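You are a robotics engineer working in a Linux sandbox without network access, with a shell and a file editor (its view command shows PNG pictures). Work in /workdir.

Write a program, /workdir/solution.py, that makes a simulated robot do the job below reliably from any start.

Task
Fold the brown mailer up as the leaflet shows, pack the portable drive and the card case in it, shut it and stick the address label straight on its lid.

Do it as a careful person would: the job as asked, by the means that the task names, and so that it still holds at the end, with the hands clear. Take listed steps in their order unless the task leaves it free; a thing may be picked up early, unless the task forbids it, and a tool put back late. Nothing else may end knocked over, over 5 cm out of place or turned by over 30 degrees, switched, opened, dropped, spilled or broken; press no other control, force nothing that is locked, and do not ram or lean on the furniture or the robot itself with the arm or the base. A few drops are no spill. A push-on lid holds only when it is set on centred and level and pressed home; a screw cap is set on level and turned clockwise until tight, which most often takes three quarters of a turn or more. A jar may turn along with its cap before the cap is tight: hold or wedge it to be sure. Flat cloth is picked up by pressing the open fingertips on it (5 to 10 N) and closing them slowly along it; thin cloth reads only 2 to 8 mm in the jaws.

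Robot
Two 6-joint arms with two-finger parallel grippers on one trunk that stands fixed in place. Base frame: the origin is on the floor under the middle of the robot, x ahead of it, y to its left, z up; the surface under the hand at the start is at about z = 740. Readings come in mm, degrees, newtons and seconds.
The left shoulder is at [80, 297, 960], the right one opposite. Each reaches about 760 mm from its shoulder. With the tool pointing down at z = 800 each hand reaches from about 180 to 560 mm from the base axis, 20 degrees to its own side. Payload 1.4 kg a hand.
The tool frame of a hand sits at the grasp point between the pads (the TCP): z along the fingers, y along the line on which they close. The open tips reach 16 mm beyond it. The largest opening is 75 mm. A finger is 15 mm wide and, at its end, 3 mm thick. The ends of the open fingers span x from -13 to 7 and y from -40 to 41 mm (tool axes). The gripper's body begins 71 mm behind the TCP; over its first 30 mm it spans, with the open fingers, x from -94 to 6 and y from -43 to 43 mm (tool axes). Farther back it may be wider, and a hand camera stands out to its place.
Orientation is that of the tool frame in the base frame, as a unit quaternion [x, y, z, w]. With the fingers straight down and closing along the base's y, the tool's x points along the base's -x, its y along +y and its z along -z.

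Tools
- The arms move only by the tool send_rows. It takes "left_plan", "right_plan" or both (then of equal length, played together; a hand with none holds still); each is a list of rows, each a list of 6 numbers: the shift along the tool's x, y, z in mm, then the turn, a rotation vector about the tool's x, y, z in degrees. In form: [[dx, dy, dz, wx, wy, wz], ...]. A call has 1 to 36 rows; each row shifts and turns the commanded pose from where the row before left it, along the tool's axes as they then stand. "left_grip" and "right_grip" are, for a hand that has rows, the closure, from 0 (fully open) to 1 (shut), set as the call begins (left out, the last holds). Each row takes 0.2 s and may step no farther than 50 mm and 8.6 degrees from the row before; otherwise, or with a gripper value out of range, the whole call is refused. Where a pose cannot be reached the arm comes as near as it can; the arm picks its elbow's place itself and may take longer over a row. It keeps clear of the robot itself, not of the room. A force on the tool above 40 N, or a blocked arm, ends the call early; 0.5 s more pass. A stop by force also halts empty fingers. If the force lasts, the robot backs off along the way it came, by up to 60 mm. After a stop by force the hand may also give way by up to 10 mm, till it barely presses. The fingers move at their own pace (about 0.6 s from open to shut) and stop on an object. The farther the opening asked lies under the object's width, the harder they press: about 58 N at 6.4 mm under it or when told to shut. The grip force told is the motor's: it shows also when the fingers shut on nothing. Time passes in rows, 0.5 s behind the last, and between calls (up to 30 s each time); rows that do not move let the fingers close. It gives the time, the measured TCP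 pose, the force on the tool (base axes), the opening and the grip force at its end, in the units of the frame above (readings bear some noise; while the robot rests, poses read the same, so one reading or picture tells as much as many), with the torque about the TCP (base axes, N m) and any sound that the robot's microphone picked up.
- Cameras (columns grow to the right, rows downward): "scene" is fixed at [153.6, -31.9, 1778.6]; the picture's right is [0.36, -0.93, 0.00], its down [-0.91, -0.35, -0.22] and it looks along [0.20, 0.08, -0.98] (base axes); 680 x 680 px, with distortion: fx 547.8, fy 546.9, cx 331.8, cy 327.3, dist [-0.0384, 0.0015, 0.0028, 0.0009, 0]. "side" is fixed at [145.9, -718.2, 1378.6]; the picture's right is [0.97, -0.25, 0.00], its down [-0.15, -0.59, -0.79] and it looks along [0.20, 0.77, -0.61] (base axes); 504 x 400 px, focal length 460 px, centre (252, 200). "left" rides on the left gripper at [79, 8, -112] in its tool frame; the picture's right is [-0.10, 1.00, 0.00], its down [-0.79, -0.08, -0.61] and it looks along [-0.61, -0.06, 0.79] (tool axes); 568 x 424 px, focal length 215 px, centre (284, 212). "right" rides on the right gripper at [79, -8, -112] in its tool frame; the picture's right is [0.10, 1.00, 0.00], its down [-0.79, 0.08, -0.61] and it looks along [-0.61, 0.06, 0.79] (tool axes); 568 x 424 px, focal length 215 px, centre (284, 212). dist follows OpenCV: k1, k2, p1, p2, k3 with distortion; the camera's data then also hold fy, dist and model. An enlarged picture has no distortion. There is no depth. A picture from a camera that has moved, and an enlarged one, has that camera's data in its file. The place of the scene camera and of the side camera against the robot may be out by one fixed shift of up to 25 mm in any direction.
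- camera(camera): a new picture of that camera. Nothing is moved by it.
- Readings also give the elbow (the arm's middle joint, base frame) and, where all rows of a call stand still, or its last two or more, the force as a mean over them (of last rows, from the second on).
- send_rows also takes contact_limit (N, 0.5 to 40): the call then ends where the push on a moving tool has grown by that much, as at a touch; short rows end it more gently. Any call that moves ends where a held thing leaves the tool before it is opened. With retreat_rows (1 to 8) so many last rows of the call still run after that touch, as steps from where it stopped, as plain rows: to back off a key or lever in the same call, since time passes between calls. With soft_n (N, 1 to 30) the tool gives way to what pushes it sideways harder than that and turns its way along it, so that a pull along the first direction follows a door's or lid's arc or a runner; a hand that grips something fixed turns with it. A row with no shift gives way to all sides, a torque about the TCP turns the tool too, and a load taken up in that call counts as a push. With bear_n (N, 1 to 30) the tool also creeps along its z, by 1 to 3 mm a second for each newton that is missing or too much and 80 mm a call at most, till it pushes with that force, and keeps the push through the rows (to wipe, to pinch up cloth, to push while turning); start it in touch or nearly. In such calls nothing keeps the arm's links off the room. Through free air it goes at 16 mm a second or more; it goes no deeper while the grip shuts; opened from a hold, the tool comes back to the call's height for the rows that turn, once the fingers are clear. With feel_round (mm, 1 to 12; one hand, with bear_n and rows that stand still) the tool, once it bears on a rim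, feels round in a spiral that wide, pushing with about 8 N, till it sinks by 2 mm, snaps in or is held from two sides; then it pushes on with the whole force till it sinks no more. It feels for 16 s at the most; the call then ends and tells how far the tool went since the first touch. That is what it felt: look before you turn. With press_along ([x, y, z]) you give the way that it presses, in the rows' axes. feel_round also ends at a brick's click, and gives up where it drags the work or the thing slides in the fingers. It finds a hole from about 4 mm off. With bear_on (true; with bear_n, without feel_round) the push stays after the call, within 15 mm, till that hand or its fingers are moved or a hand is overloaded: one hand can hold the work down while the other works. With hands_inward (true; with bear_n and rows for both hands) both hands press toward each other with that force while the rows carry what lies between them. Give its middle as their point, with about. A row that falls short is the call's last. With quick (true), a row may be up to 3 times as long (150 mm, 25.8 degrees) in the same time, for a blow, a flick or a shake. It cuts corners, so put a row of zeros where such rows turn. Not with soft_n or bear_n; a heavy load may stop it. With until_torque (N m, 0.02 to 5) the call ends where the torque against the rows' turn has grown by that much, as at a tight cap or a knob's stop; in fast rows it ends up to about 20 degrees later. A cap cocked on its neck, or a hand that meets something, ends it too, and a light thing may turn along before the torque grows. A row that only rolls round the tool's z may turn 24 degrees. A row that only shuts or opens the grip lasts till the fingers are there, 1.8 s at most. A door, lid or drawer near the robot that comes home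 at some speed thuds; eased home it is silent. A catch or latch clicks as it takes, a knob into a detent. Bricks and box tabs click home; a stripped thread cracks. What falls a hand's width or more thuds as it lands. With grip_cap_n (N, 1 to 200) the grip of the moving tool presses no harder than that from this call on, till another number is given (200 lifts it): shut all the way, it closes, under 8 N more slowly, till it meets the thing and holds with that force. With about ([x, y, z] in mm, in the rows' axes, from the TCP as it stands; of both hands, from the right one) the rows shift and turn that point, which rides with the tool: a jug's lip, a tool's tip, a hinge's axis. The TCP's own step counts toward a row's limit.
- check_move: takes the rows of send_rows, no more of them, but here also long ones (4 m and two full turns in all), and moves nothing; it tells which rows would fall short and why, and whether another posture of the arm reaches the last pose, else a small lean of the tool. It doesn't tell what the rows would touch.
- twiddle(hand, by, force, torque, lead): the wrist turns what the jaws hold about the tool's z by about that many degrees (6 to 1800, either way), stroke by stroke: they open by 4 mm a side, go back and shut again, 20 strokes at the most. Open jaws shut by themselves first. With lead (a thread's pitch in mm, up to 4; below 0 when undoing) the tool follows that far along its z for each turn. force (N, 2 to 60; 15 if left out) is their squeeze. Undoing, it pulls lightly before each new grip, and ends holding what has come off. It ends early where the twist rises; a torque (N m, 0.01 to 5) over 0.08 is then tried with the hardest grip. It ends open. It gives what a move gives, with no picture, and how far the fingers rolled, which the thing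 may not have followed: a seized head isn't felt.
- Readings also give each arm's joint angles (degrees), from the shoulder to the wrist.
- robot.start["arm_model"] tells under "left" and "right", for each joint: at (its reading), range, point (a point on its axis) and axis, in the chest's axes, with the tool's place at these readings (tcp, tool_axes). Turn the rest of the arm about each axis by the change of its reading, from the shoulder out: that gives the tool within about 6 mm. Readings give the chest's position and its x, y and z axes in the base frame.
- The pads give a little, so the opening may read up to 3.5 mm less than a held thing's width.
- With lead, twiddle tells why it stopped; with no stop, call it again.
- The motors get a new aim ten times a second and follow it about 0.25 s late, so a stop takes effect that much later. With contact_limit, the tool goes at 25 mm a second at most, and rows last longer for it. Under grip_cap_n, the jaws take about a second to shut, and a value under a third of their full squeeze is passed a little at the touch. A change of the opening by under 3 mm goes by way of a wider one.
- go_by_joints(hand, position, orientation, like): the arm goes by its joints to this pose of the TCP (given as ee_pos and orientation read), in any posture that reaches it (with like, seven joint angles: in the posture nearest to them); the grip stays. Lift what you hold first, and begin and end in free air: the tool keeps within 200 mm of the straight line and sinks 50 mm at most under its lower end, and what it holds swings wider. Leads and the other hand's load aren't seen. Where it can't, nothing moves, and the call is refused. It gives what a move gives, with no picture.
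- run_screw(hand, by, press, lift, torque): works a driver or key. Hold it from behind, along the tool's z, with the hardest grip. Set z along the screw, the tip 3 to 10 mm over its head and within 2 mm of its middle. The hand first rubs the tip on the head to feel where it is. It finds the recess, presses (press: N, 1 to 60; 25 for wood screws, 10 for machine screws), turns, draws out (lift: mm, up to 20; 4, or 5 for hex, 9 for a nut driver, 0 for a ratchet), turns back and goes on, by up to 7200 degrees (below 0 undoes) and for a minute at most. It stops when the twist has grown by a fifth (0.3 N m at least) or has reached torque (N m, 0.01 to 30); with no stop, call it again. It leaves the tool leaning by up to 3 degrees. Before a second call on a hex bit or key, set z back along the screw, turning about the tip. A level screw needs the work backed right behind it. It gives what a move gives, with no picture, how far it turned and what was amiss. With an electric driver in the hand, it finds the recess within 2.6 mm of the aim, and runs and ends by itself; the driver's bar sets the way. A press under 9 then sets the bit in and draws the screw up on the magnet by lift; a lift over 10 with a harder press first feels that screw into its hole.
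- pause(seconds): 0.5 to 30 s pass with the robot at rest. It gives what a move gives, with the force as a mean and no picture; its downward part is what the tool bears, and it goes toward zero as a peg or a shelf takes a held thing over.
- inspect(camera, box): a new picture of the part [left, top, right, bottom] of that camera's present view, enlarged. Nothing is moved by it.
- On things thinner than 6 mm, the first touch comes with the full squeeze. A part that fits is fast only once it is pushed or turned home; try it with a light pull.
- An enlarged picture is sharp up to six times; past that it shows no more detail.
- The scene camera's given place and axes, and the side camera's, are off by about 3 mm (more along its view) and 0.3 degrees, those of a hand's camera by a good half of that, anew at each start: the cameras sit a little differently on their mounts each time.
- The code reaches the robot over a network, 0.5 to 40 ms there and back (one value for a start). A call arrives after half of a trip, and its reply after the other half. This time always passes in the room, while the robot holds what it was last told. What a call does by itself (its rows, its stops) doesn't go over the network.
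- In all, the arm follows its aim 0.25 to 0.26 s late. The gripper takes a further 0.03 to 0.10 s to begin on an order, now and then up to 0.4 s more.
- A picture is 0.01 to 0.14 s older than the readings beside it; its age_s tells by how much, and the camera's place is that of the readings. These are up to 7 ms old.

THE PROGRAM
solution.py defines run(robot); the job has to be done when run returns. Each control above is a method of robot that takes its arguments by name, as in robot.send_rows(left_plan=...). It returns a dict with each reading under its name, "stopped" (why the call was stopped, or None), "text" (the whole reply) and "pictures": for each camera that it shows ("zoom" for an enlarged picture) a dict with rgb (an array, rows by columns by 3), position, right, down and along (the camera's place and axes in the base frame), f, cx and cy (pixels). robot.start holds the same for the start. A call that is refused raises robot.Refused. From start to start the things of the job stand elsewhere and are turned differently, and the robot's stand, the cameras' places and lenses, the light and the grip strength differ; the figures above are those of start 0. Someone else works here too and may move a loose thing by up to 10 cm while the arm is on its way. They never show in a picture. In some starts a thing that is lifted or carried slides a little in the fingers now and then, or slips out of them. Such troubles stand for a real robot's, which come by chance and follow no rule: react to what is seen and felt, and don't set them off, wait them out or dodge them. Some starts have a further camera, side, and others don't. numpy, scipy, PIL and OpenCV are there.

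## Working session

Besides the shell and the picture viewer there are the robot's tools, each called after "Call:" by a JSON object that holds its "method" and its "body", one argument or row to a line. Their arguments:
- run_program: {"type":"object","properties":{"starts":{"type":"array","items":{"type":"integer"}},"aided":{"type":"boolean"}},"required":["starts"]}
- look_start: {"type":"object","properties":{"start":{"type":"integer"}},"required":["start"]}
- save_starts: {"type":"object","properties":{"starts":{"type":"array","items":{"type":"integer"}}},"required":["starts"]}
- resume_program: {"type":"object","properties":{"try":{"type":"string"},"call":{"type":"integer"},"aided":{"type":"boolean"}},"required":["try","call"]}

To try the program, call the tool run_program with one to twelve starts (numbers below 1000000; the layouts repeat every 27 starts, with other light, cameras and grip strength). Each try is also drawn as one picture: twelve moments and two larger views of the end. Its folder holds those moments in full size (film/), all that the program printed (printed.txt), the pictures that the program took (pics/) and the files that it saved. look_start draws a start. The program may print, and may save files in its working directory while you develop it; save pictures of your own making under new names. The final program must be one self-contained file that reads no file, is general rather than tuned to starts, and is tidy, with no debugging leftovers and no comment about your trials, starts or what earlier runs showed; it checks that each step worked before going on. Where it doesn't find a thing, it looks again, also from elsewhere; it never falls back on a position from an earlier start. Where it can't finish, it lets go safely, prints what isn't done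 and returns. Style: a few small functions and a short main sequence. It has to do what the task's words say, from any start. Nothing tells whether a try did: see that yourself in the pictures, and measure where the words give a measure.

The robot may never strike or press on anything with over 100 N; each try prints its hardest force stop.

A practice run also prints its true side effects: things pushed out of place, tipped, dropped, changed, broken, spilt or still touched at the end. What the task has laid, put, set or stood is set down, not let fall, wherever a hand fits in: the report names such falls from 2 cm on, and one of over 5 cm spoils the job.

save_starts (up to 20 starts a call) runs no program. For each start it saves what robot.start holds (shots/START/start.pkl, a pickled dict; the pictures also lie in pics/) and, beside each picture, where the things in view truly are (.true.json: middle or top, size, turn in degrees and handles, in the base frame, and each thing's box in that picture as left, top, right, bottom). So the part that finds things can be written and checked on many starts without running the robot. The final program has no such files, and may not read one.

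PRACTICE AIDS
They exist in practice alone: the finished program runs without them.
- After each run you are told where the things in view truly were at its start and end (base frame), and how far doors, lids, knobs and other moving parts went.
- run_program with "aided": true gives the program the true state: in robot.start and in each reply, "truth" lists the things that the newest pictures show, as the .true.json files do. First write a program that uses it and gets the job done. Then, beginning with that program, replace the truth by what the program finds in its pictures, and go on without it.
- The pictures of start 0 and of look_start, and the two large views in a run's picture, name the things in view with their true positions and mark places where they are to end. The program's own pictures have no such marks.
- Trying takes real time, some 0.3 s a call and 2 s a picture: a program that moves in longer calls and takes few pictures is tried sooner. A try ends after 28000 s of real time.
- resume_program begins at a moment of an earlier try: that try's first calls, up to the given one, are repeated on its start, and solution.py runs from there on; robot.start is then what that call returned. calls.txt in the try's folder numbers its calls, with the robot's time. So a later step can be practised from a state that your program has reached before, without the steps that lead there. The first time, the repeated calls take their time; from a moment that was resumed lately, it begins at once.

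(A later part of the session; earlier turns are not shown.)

```bash
cd /workdir && sed -n 621,1200p solution.py
```

```text
    def load(self, s):
        return self.reply[HAND[s] + "_wrist_force"][2]

    def felt(self, s):
        """The force on a hand in the mailer's axes, mirrored for the right one."""
        return self.reply[HAND[s] + "_wrist_force"] @ self.mailer[:3, :3] * (1, s, 1)

    def short(self, s, T):
        """How far a hand's fingertips are from where T has them."""
        return apply(T, TIP) - apply(self.where(s), TIP)

    def corrected(self, s, T):
        """Where a hand truly is when it reads T."""
        return nudged(T, fault_effects(s, T) @ self.mean[FAULTS[s]], T[:3, 3])

    def aim_for(self, s, T):
        aim = T
        for _ in range(3):
            aim = aim @ inv(self.corrected(s, aim)) @ T
        return aim

    def where(self, s):
        return self.corrected(s, self.reading(s))

    def aimed(self, s):
        return self.corrected(s, self.aim[s])

    def room(self, s, poses, opening=0.0):
        """The arm keeps clear of the chest by its readings, so both these and its true poses need room."""
        return room(s, poses + [self.aim_for(s, T) for T in poses], opening)

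    def within_reach(self, s, T, axis=Y, wanted=6.0):
        """T, turned about this axis through the fingertips by as little as the arm needs."""
        poses = [about(apply(T, TIP), axis * lean) @ T for lean in sorted(range(-30, 31, 2), key=abs)]
        return roomiest(poses, lambda option: self.room(s, [option]), wanted)[0]

    def at(self, s, x, y, z, heading=0.0, lean_x=0.0, lean_y=0.0):
        """A pose in the mailer's frame, given as for the left hand and mirrored for the right."""
        return self.within_reach(s, self.mailer @ hand(x, s * y, z, s * heading, lean_x, s * lean_y), self.mailer[:3, 1])

    def row_poses(self, paths, step):
        """Poses, row by row, through each hand's waypoints; the hands pass their waypoints together."""
        last = {s: hand_values(self.aim[s]) for s in paths}
        poses = {s: [] for s in paths}
        for i in range(max(map(len, paths.values()))):
            goal = {s: hand_values(feasible(s, path[min(i, len(path) - 1)])) for s, path in paths.items()}
            change = np.array([goal[s] - last[s] for s in paths])
            turning = np.hypot(change[:, 3], np.linalg.norm(change[:, 4:], axis=1)).max()
            n = int(max(np.linalg.norm(change[:, :3], axis=1).max() / step, turning / 6.5)) + 1
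            for s in paths:
                poses[s] += [feasible(s, hand(*values)) for values in np.linspace(last[s], goal[s], n + 1)[1:]]
            last = goal
        return poses

    def play(self, poses, **orders):
        """Sends one call's rows. Returns why they were stopped, if they were."""
        for s, path in poses.items():
            rows = [inv(a) @ b for a, b in zip([self.aim[s]] + path, path)]
            orders[HAND[s] + "_plan"] = [np.r_[row[:3, 3], turn_of(row)].round(4).tolist() for row in rows]
        pressed = {s: self.reading(s) for s in HAND if self.load(s) > 10}
        try:
            self.reply = self.robot.send_rows(**orders)
        except self.robot.Refused as refusal:
            raise Stuck(str(refusal))
        self.aim.update({s: path[-1] for s, path in poses.items()})
        self.clicks += self.reply["text"].count("click")
        shortfalls = [float(mm) for mm in re.findall(r"short by ([\d.]+) mm", self.reply["text"])]
        if self.reply["stopped"] or max(shortfalls, default=0) > 10:
            self.aim = {s: pressed.get(s, self.reading(s)) for s in HAND}
            return self.reply["stopped"] or "a hand fell short of its aim"

    def move(self, paths, step=40, grip=None, wait=0, carrying=False, **orders):
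        """Takes each hand along its path in rows of this many mm, after setting its grip."""
        poses = self.row_poses({s: [self.aim_for(s, T) for T in path] for s, path in paths.items()}, step)
        for s in paths:
            poses[s] += [poses[s][-1]] * wait
            if grip is not None:
                orders[HAND[s] + "_grip"] = float(grip)
        idle, slips = {s: [self.aim[s]] for s in HAND if s not in paths}, 0
        while any(poses.values()):
            stop = self.play({s: path[:36] for s, path in poses.items()}, **orders)
            if not stop:
                poses = {s: path[36:] for s, path in poses.items()}
            elif "left the tool" in stop and not carrying and slips < 8:
                row, slips = int(re.search(r"row (\d+)|$", stop)[1] or 1), slips + 1
                poses = self.row_poses({**idle, **{s: path[min(row, len(path)) - 1:] for s, path in poses.items()}}, 12)
            else:
                raise Stuck(stop)

    def reach(self, s, T, **options):
        """Moves to T in free air, and makes up for what the joints' friction leaves."""
        self.move({s: [T]}, **options)
        for _ in range(2):
            if np.linalg.norm(self.short(s, T)) > 2:
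                self.move({s: [pose(0.8 * self.short(s, T)) @ self.aimed(s)]}, step=3, carrying=options.get("carrying", False))

    def grip(self, s, closure, force=200):
        aims = dict(self.aim)
        if self.play({s: [self.aim[s]] * 5}, grip_cap_n=force, **{HAND[s] + "_grip": float(closure)}):
            self.play(self.row_poses({s: [T] for s, T in aims.items()}, 12))

    def touch(self, s, T, start=7.0, lowest=-9.0, stride=2.0, **options):
        """Lowers the hand from above T till it bears on something. Returns T at the height of that touch."""
        for height in np.arange(start, lowest, -stride):
            self.move({s: [pose(height * Z) @ T]}, step=15, **options)
            if self.load(s) > 4.5:
                break
        return pose((self.where(s)[2, 3] - T[2, 3]) * Z) @ T

    def pushing(self, s, T, force, part=TIP):
        """The aim at which this part of the hand, held at T, presses with this force (mailer's axes, mirrored)."""
        point = apply(T, part)
        return nudged(T, give(s, T, self.mailer[:3, :3] @ (vec(1, s, 1) * force), point), point)

    def bearing(self, s, force, counter=(0, 0)):
        """The aim at which a hand that rests on the mailer presses it down, and counters the other one's push."""
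        T, part = self.rests[s]
        return self.pushing(s, T, (*counter, -force), part)

    def settle(self, *hands):
        """The record of a command drifts in contact and is lost at a stop; in free air the command is about where the hand is."""
        for s in hands:
            off = inv(self.aim[s]) @ self.reading(s)
            self.aim[s] = self.aim[s] @ pose(0.7 * off[:3, 3], turn(0.7 * turn_of(off)))

    def anchor(self, view):
        """Puts a view's camera where it is now believed to have been."""
        view.T = nudged(view.read, view.effects @ self.mean, view.pivot)
        return view

    def view(self, camera, centre=None, radius=None):
        """A new picture of a hand's camera or of the scene camera, which may be enlarged round a point."""
        name = HAND.get(camera, camera)
        if radius and camera == "scene":
            half = radius * self.scene.f[0] / np.linalg.norm(centre - self.scene.T[:3, 3])
            middle = np.clip(self.scene.project(centre), half, np.array(self.scene.rgb.shape[1::-1]) - half)
            box = np.r_[middle - half, middle + half].round().astype(int).tolist()
            view = View(self.robot.inspect(camera=name, box=box)["pictures"]["zoom"])
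        else:
            view = View(self.robot.camera(camera=name)["pictures"][name])
        view.camera, view.read = camera, view.T
        view.pivot = (self.reading(camera) if camera in HAND else view.T)[:3, 3]
        view.effects = np.zeros((6, len(self.mean)))
        view.effects[:, FAULTS[camera]] = fault_effects(camera, self.reading(camera), True) if camera in HAND else np.eye(6)
        self.anchor(view)
        for s in HAND:
            parts = arm_parts(s, self.where(s), self.opening(s))
            view.hide(parts[:6] if s == camera else parts, 5)
        view.hide([CHEST], 5)
        return view

    def first_guess(self, views, angles):
        """Searches each view for the mailer. Returns the shifts of the cameras and of the mailer that explain it."""
        believed = self.mean[FAULTS["mailer"]]
        found = [find_mailer(view, believed, angles, (132, 132, 36)) for view in views]
        best = max(zip(found, views), key=lambda f: f[0][0] + 0.2 * (f[1].camera == "scene"))[0][1]
        shifts = []
        for view, (share, place) in zip(views, found):
            D = on_table(*best) @ inv(on_table(*place)) if share > 0.3 else np.eye(4)
            shifts += [apply(D, view.pivot) - view.pivot, turn_of(D)]
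        return np.concatenate(shifts + [best - believed])

    def fit(self, views, guesses, moved, crease):
        """The best fit among the guesses, and among all angles of this crease if one is named:
        its evidence, the share of the outline found, and the new belief."""
        cov = self.cov.copy()
        cov[FAULTS["mailer"], FAULTS["mailer"]] += np.diag([moved, moved, moved / 3]) ** 2
        H = np.vstack([view.effects for view in views] + [np.eye(len(cov))[FAULTS["mailer"]]])
        play = [vec(0.8, 0.8, 0.8, 0.35, 0.35, 0.25) * (1 if view.camera in HAND else 0.05) for view in views]
        spread = H @ cov @ H.T + np.diag(np.r_[np.concatenate(play), 0, 0, 0] ** 2)
        poses = folded({**self.angles, **guesses[0]})
        bent = [12 if any(name in guess for guess in guesses) else 3 if poses[name][2, 2] < 0.97 else 1 for name in self.angles]
        prior, gain = block_diag(spread, np.diag(bent) ** 2), cov @ H.T @ np.linalg.inv(spread)
        expected, n = H @ self.mean, len(H)

        def placed(x):
            z = expected + x[:n]
            return [inv(nudged(v.read, z[6 * i:6 * i + 6], v.pivot)) @ on_table(*z[-3:]) for i, v in enumerate(views)]

        def refined(angles, start, spans):
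            def bent_by(x):
                return {name: angles[name] + change for name, change in zip(self.angles, x[n:])}

            fit = fit_outline(views, lambda x: (placed(x), folded(bent_by(x))), prior, spans, np.r_[start, [0] * len(bent)])
            return *fit, bent_by(fit[2])

        start = self.first_guess(views, {**self.angles, **guesses[0]}) if moved >= FAR else np.zeros(n)
        fits = [refined({**self.angles, **guess}, start, (20, 12, 7, 4, 2.5, 2)) for guess in guesses]
        if crease:
            *_, x, _, angles = max(fits, key=first)
            trials = [{**angles, crease: angle} for angle in range(-25, 116, 5)]
            fits.append(refined(max(trials, key=lambda trial: rough_evidence(views, placed(x), folded(trial))), x[:n], (5, 3, 2)))
        evidence, share, x, left, angles = max(fits, key=first)
        return evidence, share, self.mean + gain @ x[:n], cov - gain @ (spread - left[:n, :n]) @ gain.T, angles

    def look(self, cameras, *guesses, moved=3.0, crease=None):
        """Fits the mailer to new pictures. It may have moved by so much, and the creases that the guesses name
        may be far off their last angles. Tells whether it was found."""
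        centre = apply(self.mailer, (np.interp(self.angles["back"], (0, 90), (90, 20)), 0, 40))
        views = [self.view(camera, centre, 320) for camera in cameras]
        evidence, share, *belief = self.fit(views, guesses or [{}], moved, crease)
        if share < 0.8 and moved < FAR:
            far = self.fit(views, guesses or [{}], FAR, crease)
            share, *belief = far[1:] if far[0] > evidence + 40 else (share, *belief)
        found = share > FOUND
        if found:
            self.mean, self.cov, self.angles = belief
        return found


# ---------------------------------------------------------------- the bench

READY = (-20, 230, 130, -25, -8, 28)
PINS = {1: (-13, 32, -95, -19, 12), -1: (-15, 32, 0, -34, 14)}
LOOKOUTS = ((290, 390, 230), (450, 290, 210), (330, 150, 230))
PRESS, TRIES, EASY = 20.0, 4, 1.0


def go(rig, s, *places, **options):
    rig.move({s: [rig.at(s, *place) for place in places]}, **options)


def dwell(rig, seconds):
    """A fold that is held sets further."""
    rig.reply = rig.robot.pause(seconds=seconds)
    rig.clicks += rig.reply["text"].count("click")


def aside(rig, s, place=READY):
    """A pose beside the mailer, however that is turned."""
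    u, v, z, heading, lean_x, lean_y = place
    x, y = rig.mailer[:2, 3]
    T = hand(max(x, 350) + u, s * max(s * y + v, -60), TABLE + z, s * heading, lean_x, s * lean_y)
    return rig.within_reach(s, unstretched(s, T))


def step_aside(rig, place):
    rig.move({s: [aside(rig, s, place)] for s in HAND})
    rig.settle(*HAND)


def see(rig, *guesses, moved=4.0, crease=None):
    """Takes both hands aside and looks at the mailer; from other places too, till it is made out."""
    for place in (READY, (-70, 190, 190, 0, -10, 25), (0, 270, 200, -70, -10, 30)):
        if attempt(rig, step_aside, place) and rig.look([1, -1, "scene"], *guesses, moved=moved, crease=crease):
            return
    raise Stuck("the mailer cannot be made out")


def locate(rig, thing, hands, finder):
    """Looks for a thing from one place after another."""
    for x, y, z in LOOKOUTS:
        rig.move({s: [rig.within_reach(s, hand(x, s * y, TABLE + z, 0, -10, 0))] for s in hands})
        for camera in ("scene", *hands):
            share, place = finder(rig.view(camera))
            if share > FOUND:
                rig.places[thing] = vec(*place)
                return rig.places[thing]
    raise Stuck(f"the {thing} is nowhere to be seen")


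def locate_loose(rig, thing):
    s, place, spans = (-1, (470, -400, 0), (230, 220, 48)) if thing == "label" else (1, (430, 230, 0), (300, 280, 90))
    locate(rig, thing, [s], lambda view: find_block(view, thing, place, spans))


def calibrate(rig):
    """Shows the flat mailer to each hand's camera from several sides. Returns the views from there."""
    views = []
    for s in HAND:
        rig.move({-s: [aside(rig, -s, (-20, 330, 170, -60, 0, 10))], s: [aside(rig, s)]}, grip=1)
        for i, place in enumerate(((-20, 120, 120, -90, 0, 25), (70, 70, 100, 0, -25, 0),
                                   (-10, 10, 100, -45, 0, 0), (30, 60, 100, 50, 0, 10))):
            rig.move({s: [aside(rig, s, place)]})
            rig.look([s, "scene"], moved=2 if i else FAR)
            views.append(rig.view(s))
    see(rig)
    return [rig.anchor(view) for view in views]


def survey(rig):
    rig.mean[FAULTS["mailer"]] = locate(rig, "mailer", HAND, lambda view: find_blank(view, rig.angles))
    views = calibrate(rig)
    locate(rig, "leaflet", HAND, lambda view: find_leaflet([view, *views]))
    for thing in THINGS:
        locate_loose(rig, thing)


# For each part of the work: how far ahead and to the right of the mailer's middle it needs room.
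ROOM = {"flat": ((310, 155), (75, 270)), "walls": ((85, 262),), "right side": ((125, 345), (105, 392)),
        "packing": ((215, 175),), "lid": ((215, 175),), "label": ((70, 190),)}


def station(rig, work):
    """Where the mailer should lie for this work: in both arms' reach, clear of the leaflet and the label's feeder."""
    far, middle, _ = rig.places["leaflet"]
    x = {"flat": np.clip(385, far - 372, far - 312), "walls": min(408, far - 205), "right side": min(400, far - 205),
         "packing": 370 + np.clip(4.5 * heading_of(rig.mailer), 0, 60), "lid": min(370, far - 230), "label": 490}[work]
    y = np.clip(middle + 40, -100, -25) if work == "flat" else -25
    feeder = apply(on_table(*rig.places["label"]), corners(np.linspace(-45, 97, 20), np.linspace(-60, 60, 17), [0]))
    for ahead, aside in ROOM[work]:
        y = feeder[feeder[:, 0] < x + ahead, 1].max(initial=y - aside) + aside
    askew = np.clip(heading_of(rig.mailer), -11, 1)
    return on_table(x, y, {"packing": askew, "lid": askew, "label": 12}.get(work, 0))


def plant(rig, s, x, y, *lean, height=3, grip=1.0, force=PRESS):
    """Presses the fingertips on the card, or on what lies on it up to this height."""
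    go(rig, s, (x, y, 110, *lean), (x, y, height + 22, *lean), grip=grip, grip_cap_n=200)
    rig.rests[s] = rig.touch(s, rig.at(s, x, y, height, *lean), lowest=-6 - height), TIP
    rig.move({s: [rig.bearing(s, force)]}, step=12)


def hold_down(rig, s, *place, **options):
    plant(rig, s, *place, **options)
    confirm(rig, -s)


def confirm(rig, camera):
    before = rig.mailer
    rig.look([camera, "scene"])
    need(np.linalg.norm((rig.mailer - before)[:2, 3]) < 10, "the mailer has been moved")


def let_up(rig, s, height=110):
    T, _ = rig.rests.pop(s)
    rig.move({s: [T, raised(T, 12)]}, step=10)
    rig.move({s: [raised(T, height)]})
    rig.settle(s)


def halfway(start, goal):
    """A place on the mailer's way that keeps it off the label's feeder."""
    return on_table(min(start[0, 3], goal[0, 3]), max(start[1, 3], goal[1, 3]), (heading_of(start) + heading_of(goal)) / 2)


def turnable(rig):
    return all(rig.angles["outer", s] < 15 for s in HAND)


def tow(rig, goals, slack):
    """Takes fingertips that bear on the card to these poses; the aims run ahead by as much as friction demands."""
    leads = {s: apply(rig.aimed(s), TIP) - apply(rig.where(s), TIP) for s in goals}
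    for _ in range(14):
        rig.move({s: [pose(leads[s]) @ goals[s] if s in goals else aside(rig, s)] for s in HAND}, step=10)
        shorts = {s: rig.short(s, T) * (1, 1, 0) for s, T in goals.items()}
        if np.linalg.norm(list(shorts.values()), axis=1).max() < slack:
            break
        for s, short in shorts.items():
            leads[s] = np.clip(leads[s] + short + 0.3 * (rig.load(s) - 9) * Z, -60, 60)


def drag(rig, goal):
    """Slides the mailer along under the fingertips, which cling to it better than the table does.
    Turning it takes both hands, on the side flaps."""
    ahead = np.clip(370 - min(rig.mailer[0, 3], goal[0, 3]), 0, 100) * (rig.angles["back"] < 10)
    spots = {s: (ahead, 140, -90, 0, 15) for s in HAND} if turnable(rig) else {1: PINS[1]}
    for s, spot in spots.items():
        plant(rig, s, *spot, force=9)
    tips = {s: apply(inv(rig.mailer) @ rig.where(s), TIP) * (1, s, 1) for s in spots}
    for place, slack in ((halfway(rig.mailer, goal), 20), (goal, 3)):
        rig.mean[FAULTS["mailer"]] = *place[:2, 3], heading_of(place)
        tow(rig, {s: rig.at(s, *tips[s], *spot[2:]) for s, spot in spots.items()}, slack)
    rig.rests.update({s: (rig.where(s), TIP) for s in spots})
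    rig.move({s: [rig.bearing(s, 5)] for s in spots}, step=8)
    for s in spots:
        let_up(rig, s)


def lies_at(rig, goal, slack=12.0):
    off = inv(goal) @ rig.mailer
    return np.hypot(*off[:2, 3]) < slack and abs(heading_of(off)) < slack / 3


def bring(rig, work, mover=drag, slack=12.0):
    for tries_left in range(TRIES, -1, -1):
        goal = station(rig, work)
        if mover is drag and not turnable(rig):
            goal = pose(goal[:3, 3], rig.mailer[:3, :3])
        if lies_at(rig, goal, slack if tries_left else 2 * slack):
            return
        need(tries_left, "the mailer cannot be slid to where there is room", Beaten)
        attempt(rig, mover, goal)
        see(rig, moved=FAR)


def withdraw(rig):
    """Lets go of the card and takes the hands back the way their fingers point, then up; or else straight up."""
    for s in sorted(HAND, key=lambda s: s in rig.rests):
        rig.rests.pop(s, None)
        for back in (60, 0, 0):
            with suppress(Stuck):
                opening = max(rig.opening(s) + 12, 50 * (rig.opening(s) > 7))
                if apply(rig.where(s), TIP)[2] < TABLE + 250 and opening < 72:
                    rig.move({s: [rig.where(s)]}, grip=1 - opening / 75, grip_cap_n=200, wait=3)
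                T = rig.where(s) @ pose((0, 0, -back))
                rig.move({s: [T, raised(T, max(TABLE + 130 - apply(T, TIP)[2], 0))]}, step=15)
                rig.settle(s)
                break


def attempt(rig, action, *arguments):
    """Runs an action; where it gets stuck, frees the hands. Tells whether it ran to its end."""
    try:
        action(rig, *arguments)
        return True
    except Stuck as reason:
        print(f"Backing off, as {reason}.")
        withdraw(rig)
        return False


# ---------------------------------------------------------------- the drive and the card case

def footprint(thing, place):
    length, width = THINGS[thing][0][:2]
    return apply(on_table(*place), corners(np.linspace(-0.5, 0.5, 5) * length, np.linspace(-0.5, 0.5, 3) * width, [0]))


def zones(rig, thing):
    """Outlines of where a loose thing must not lie: where the mailer and the hands will go, the leaflet,
    the other thing, and beyond the bench's edges."""
    far, middle, _ = rig.places["leaflet"]
    flat, parts = station(rig, "flat"), []
    blank = np.vstack([apply(folded(rig.angles)[name], panel[3]) for name, panel in PANELS.items()])
    parts.append(apply(rig.mailer, blank))
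    if rig.angles["back"] < 20:
        parts = [np.vstack([apply(T, blank) for T in (rig.mailer, halfway(rig.mailer, flat), flat)]),
                 apply(flat, corners((150, 245), (0, 255), [0]))]
    parts += [corners((0, 500), (-900, 900), [0]), corners((far - 20, 1200), (-900, middle + 255), [0]),
              corners((far + 90, 1200), (-900, 900), [0]), corners((0, 1200), (middle + 485, 1200), [0])]
    parts += [footprint(other, rig.places[other]) for other in SLOTS if other != thing]
    return [cv2.convexHull(np.float32(part[:, :2])) for part in parts]


def clearance(outlines, thing, place):
    return min(-cv2.pointPolygonTest(outline, (x, y), True)
               for outline in outlines for x, y, _ in footprint(thing, place))


def grasp_on(place, way):
    """The left hand across a thing that lies at this place."""
    flip, lean, tilt = way
    return on_table(*place) @ turned(flip) @ hand(0, 0, 6 + abs(tilt) / 6, 0, lean, tilt)


def way_for(rig, places, leans):
    """A way to grasp that the arm can take at the first place and keep, without its tilt, at the others;
    and the room that it leaves, which a stretched elbow brings down to EASY."""
    def room_of(way):
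        grasps = [grasp_on(places[0], way)] + [grasp_on(place, (0, way[1], 0)) for place in places[1:]]
        poses = [raised(T, height) for T in grasps for height in (0, 55)]
        return min(rig.room(1, poses, 75), np.interp(elbow(1, poses), (16, 52, 64), (0, EASY, 5)))

    return roomiest([(flip, lean, tilt) for tilt in (0, -7, 7, -14, 14) for lean in leans for flip in (0, 180)], room_of, 5)


def sight(rig, thing, goal, leans):
    """Hovers over a thing till it is seen twice in the same place. Returns the grasp and its lean."""
    for looks in range(2 * TRIES):
        place = rig.places[thing]
        way, ease = way_for(rig, [place, goal], leans)
        need(ease > 0, f"the {thing} lies out of reach")
        T = grasp_on(place, way)
        over = [raised(rig.aimed(1), max(TABLE + 100 - rig.aimed(1)[2, 3], 0)), raised(T, 90)]
        rig.move({1: over * bool(np.linalg.norm(rig.short(1, T)[:2]) > 20) + [raised(T, 55 - 10 * (looks % 2))]}, grip=0)
        rig.settle(1)
        view = rig.view(1)
        share, seen = max((find_block(view, thing, place, spans) for spans in ((12, 12, 12), (120, 120, 90))), key=first)
        if share < FOUND:
            locate_loose(rig, thing)
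            continue
        rig.places[thing] = vec(*seen[:2], place[2] + wrap(seen[2] - place[2], 180))
        if looks and np.abs(rig.places[thing] - place).max() < 5:
            return grasp_on(rig.places[thing], way), way[1]
    raise Stuck(f"the {thing} is not where it was seen")


def set_down(rig, thing, end):
    """Lowers a held thing till it stands, and lets it go."""
    rig.touch(1, end, start=apply(rig.where(1), TIP)[2] - apply(end, TIP)[2] - 3, stride=3, carrying=True)
    rig.grip(1, 1 - (THINGS[thing][0][1] + 8) / 75)
    rig.move({1: [raised(rig.where(1), 30)]}, step=10)


def carry(rig, thing, goal, leans, way_in):
    """Picks a thing up and sets it down at the goal; way_in(pose at the goal) gives the waypoints to it."""
    T, lean = sight(rig, thing, goal, leans)
    width = THINGS[thing][0][1]
    rig.reach(1, raised(T, 20), grip=max(1 - (width + 20) / 75, 0), step=15)
    rig.touch(1, raised(rig.aimed(1), -20), start=12, lowest=-1, stride=3)
    need(rig.short(1, T)[2] > -7, f"a finger came down on the {thing}")
    rig.grip(1, 1, force=30)
    need(abs(rig.opening(1) - width) < 5, f"the jaws missed the {thing}")
    end = grasp_on(goal, (0, lean, 0))
    try:
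        rig.move({1: [raised(T, 30), *way_in(end)]}, step=20, carrying=True)
    except Stuck:
        if rig.opening(1) > width - 6 and "left the tool" not in rig.reply["text"]:
            set_down(rig, thing, raised(rig.where(1), end[2, 3] - rig.where(1)[2, 3]))
        raise
    rig.places[thing] = vec(*goal)
    need(rig.opening(1) > width - 6, f"the {thing} slipped out of the jaws")
    set_down(rig, thing, end)


def out_of_the_way(rig, thing):
    place = rig.places[thing]
    return clearance(zones(rig, thing), thing, place) > 5 and way_for(rig, [place], PACKING_LEANS)[1] > EASY


def set_aside(rig, thing):
    """Moves a thing to the far left of the bench, lying as it will be packed."""
    outlines, middle = zones(rig, thing), rig.places["leaflet"][1]
    places = [(x, y, 0) for x in range(540, 700, 10) for y in middle + np.arange(150, 470, 10)]
    goal = max(places, key=lambda place: min(clearance(outlines, thing, place), 20) + place[1] / 100
               - max(np.hypot(place[0] - 60, place[1] - 300) - 500, 0) / 8)
    leans = (-28, -40, -50, -15, 0, 12, 25)
    if way_for(rig, [rig.places[thing], goal], leans)[1] <= 0:
        goal = (340, rig.places[thing][1], 0)
    carry(rig, thing, goal, leans, lambda end: [raised(end, 30), raised(end, 16)])
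    sight(rig, thing, goal, PACKING_LEANS)


def clear_bench(rig):
    for thing in sorted(SLOTS, key=lambda thing: -rig.places[thing][0]) * TRIES:
        if not out_of_the_way(rig, thing) and not attempt(rig, set_aside, thing):
            locate_loose(rig, thing)
    see(rig)


# ---------------------------------------------------------------- folding the walls

def fold(rig, name, least, action, *outcomes):
    """Repeats an action on a crease till it is seen to rest at this angle at least. The outcomes are the likely angles.
    For a crease on one side, the action is told the side."""
    panel, *side = [name] if isinstance(name, str) else name
    for _ in range(TRIES + 2):
        if rig.angles[name] >= least:
            return
        attempt(rig, action, *side)
        see(rig, *outcomes, {name: rig.angles[name]}, moved=8, crease=name)
    need(rig.angles[name] >= least - 6, f"the mailer's {panel} crease springs back", Beaten)


def scoop(rig, s, x, crease, edge, most, pushes):
    """Bends a flat flap up to this angle: one pad, nearly upright, slides along the table to its edge,
    pushes on it and takes it along. The pushes are the forces at the start and at the end."""
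    length, push = edge - crease, pushes[0]
    lean, _ = roomiest((-20, -25, -30, -35, -40), lambda lean: elbow(s, [rig.at(s, x, edge - 30, 20, 0, lean, 7)]), 66)

    def pad(angle, out=0.0, up=0.0):
        place = (x, crease + length * cosd(angle) + out, length * sind(angle) + up)
        return rig.at(s, *place, 0, lean, 7) @ pose((0, -30 * s, 0))

    rig.move({s: [unstretched(s, pad(0, 30, 100)), pad(0, 6, 50), pad(0, 6, 20)]}, grip=1 - 60 / 75)
    level = (rig.touch(s, pad(0, 6, 2)) - pad(0, 6))[2, 3]
    counter = {-s: [rig.bearing(-s, PRESS + 1, (0, -push / 2))]}
    rig.move({s: [rig.pushing(s, pad(0, 0, level), (0, -push, -6))], **counter}, step=8)
    for angle, step in ((0, 1.5), (2, 1.5), (4, 1.5), (7, 2), (12, 3), (20, 3.5), (30, 3.5), (38, 3.5), (most, 3.5)):
        T, push = pad(angle, 0, level), np.interp(angle, (20, most), pushes)
        rig.move({s: [rig.pushing(s, T, (0, -push, 2 * (angle > 5) - angle / 12))]}, step=step)
        if np.linalg.norm(rig.short(s, T)[:2]) > 1.6 * push:
            break
    dwell(rig, 3)
    way_out = [pad(max(angle, 20)), pad(40, 20), pad(40, 30, 20), unstretched(s, pad(10, 30, 90))]
    rig.move({s: way_out, -s: [rig.bearing(-s, PRESS)]}, step=15)


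def lift_wing(rig, s):
    """Bends a wing of the lid up; the left one is the handle for raising the front and the back wall."""
    bring(rig, "flat")
    hold_down(rig, -s, 180, 35, -40, -28, 26)
    scoop(rig, s, 195, WING, 141, 50, (15, 15))
    let_up(rig, -s)


def tipped_panels(tipped, back, wing):
    """The panels' poses while the blank is tipped up round the front wall's crease."""
```

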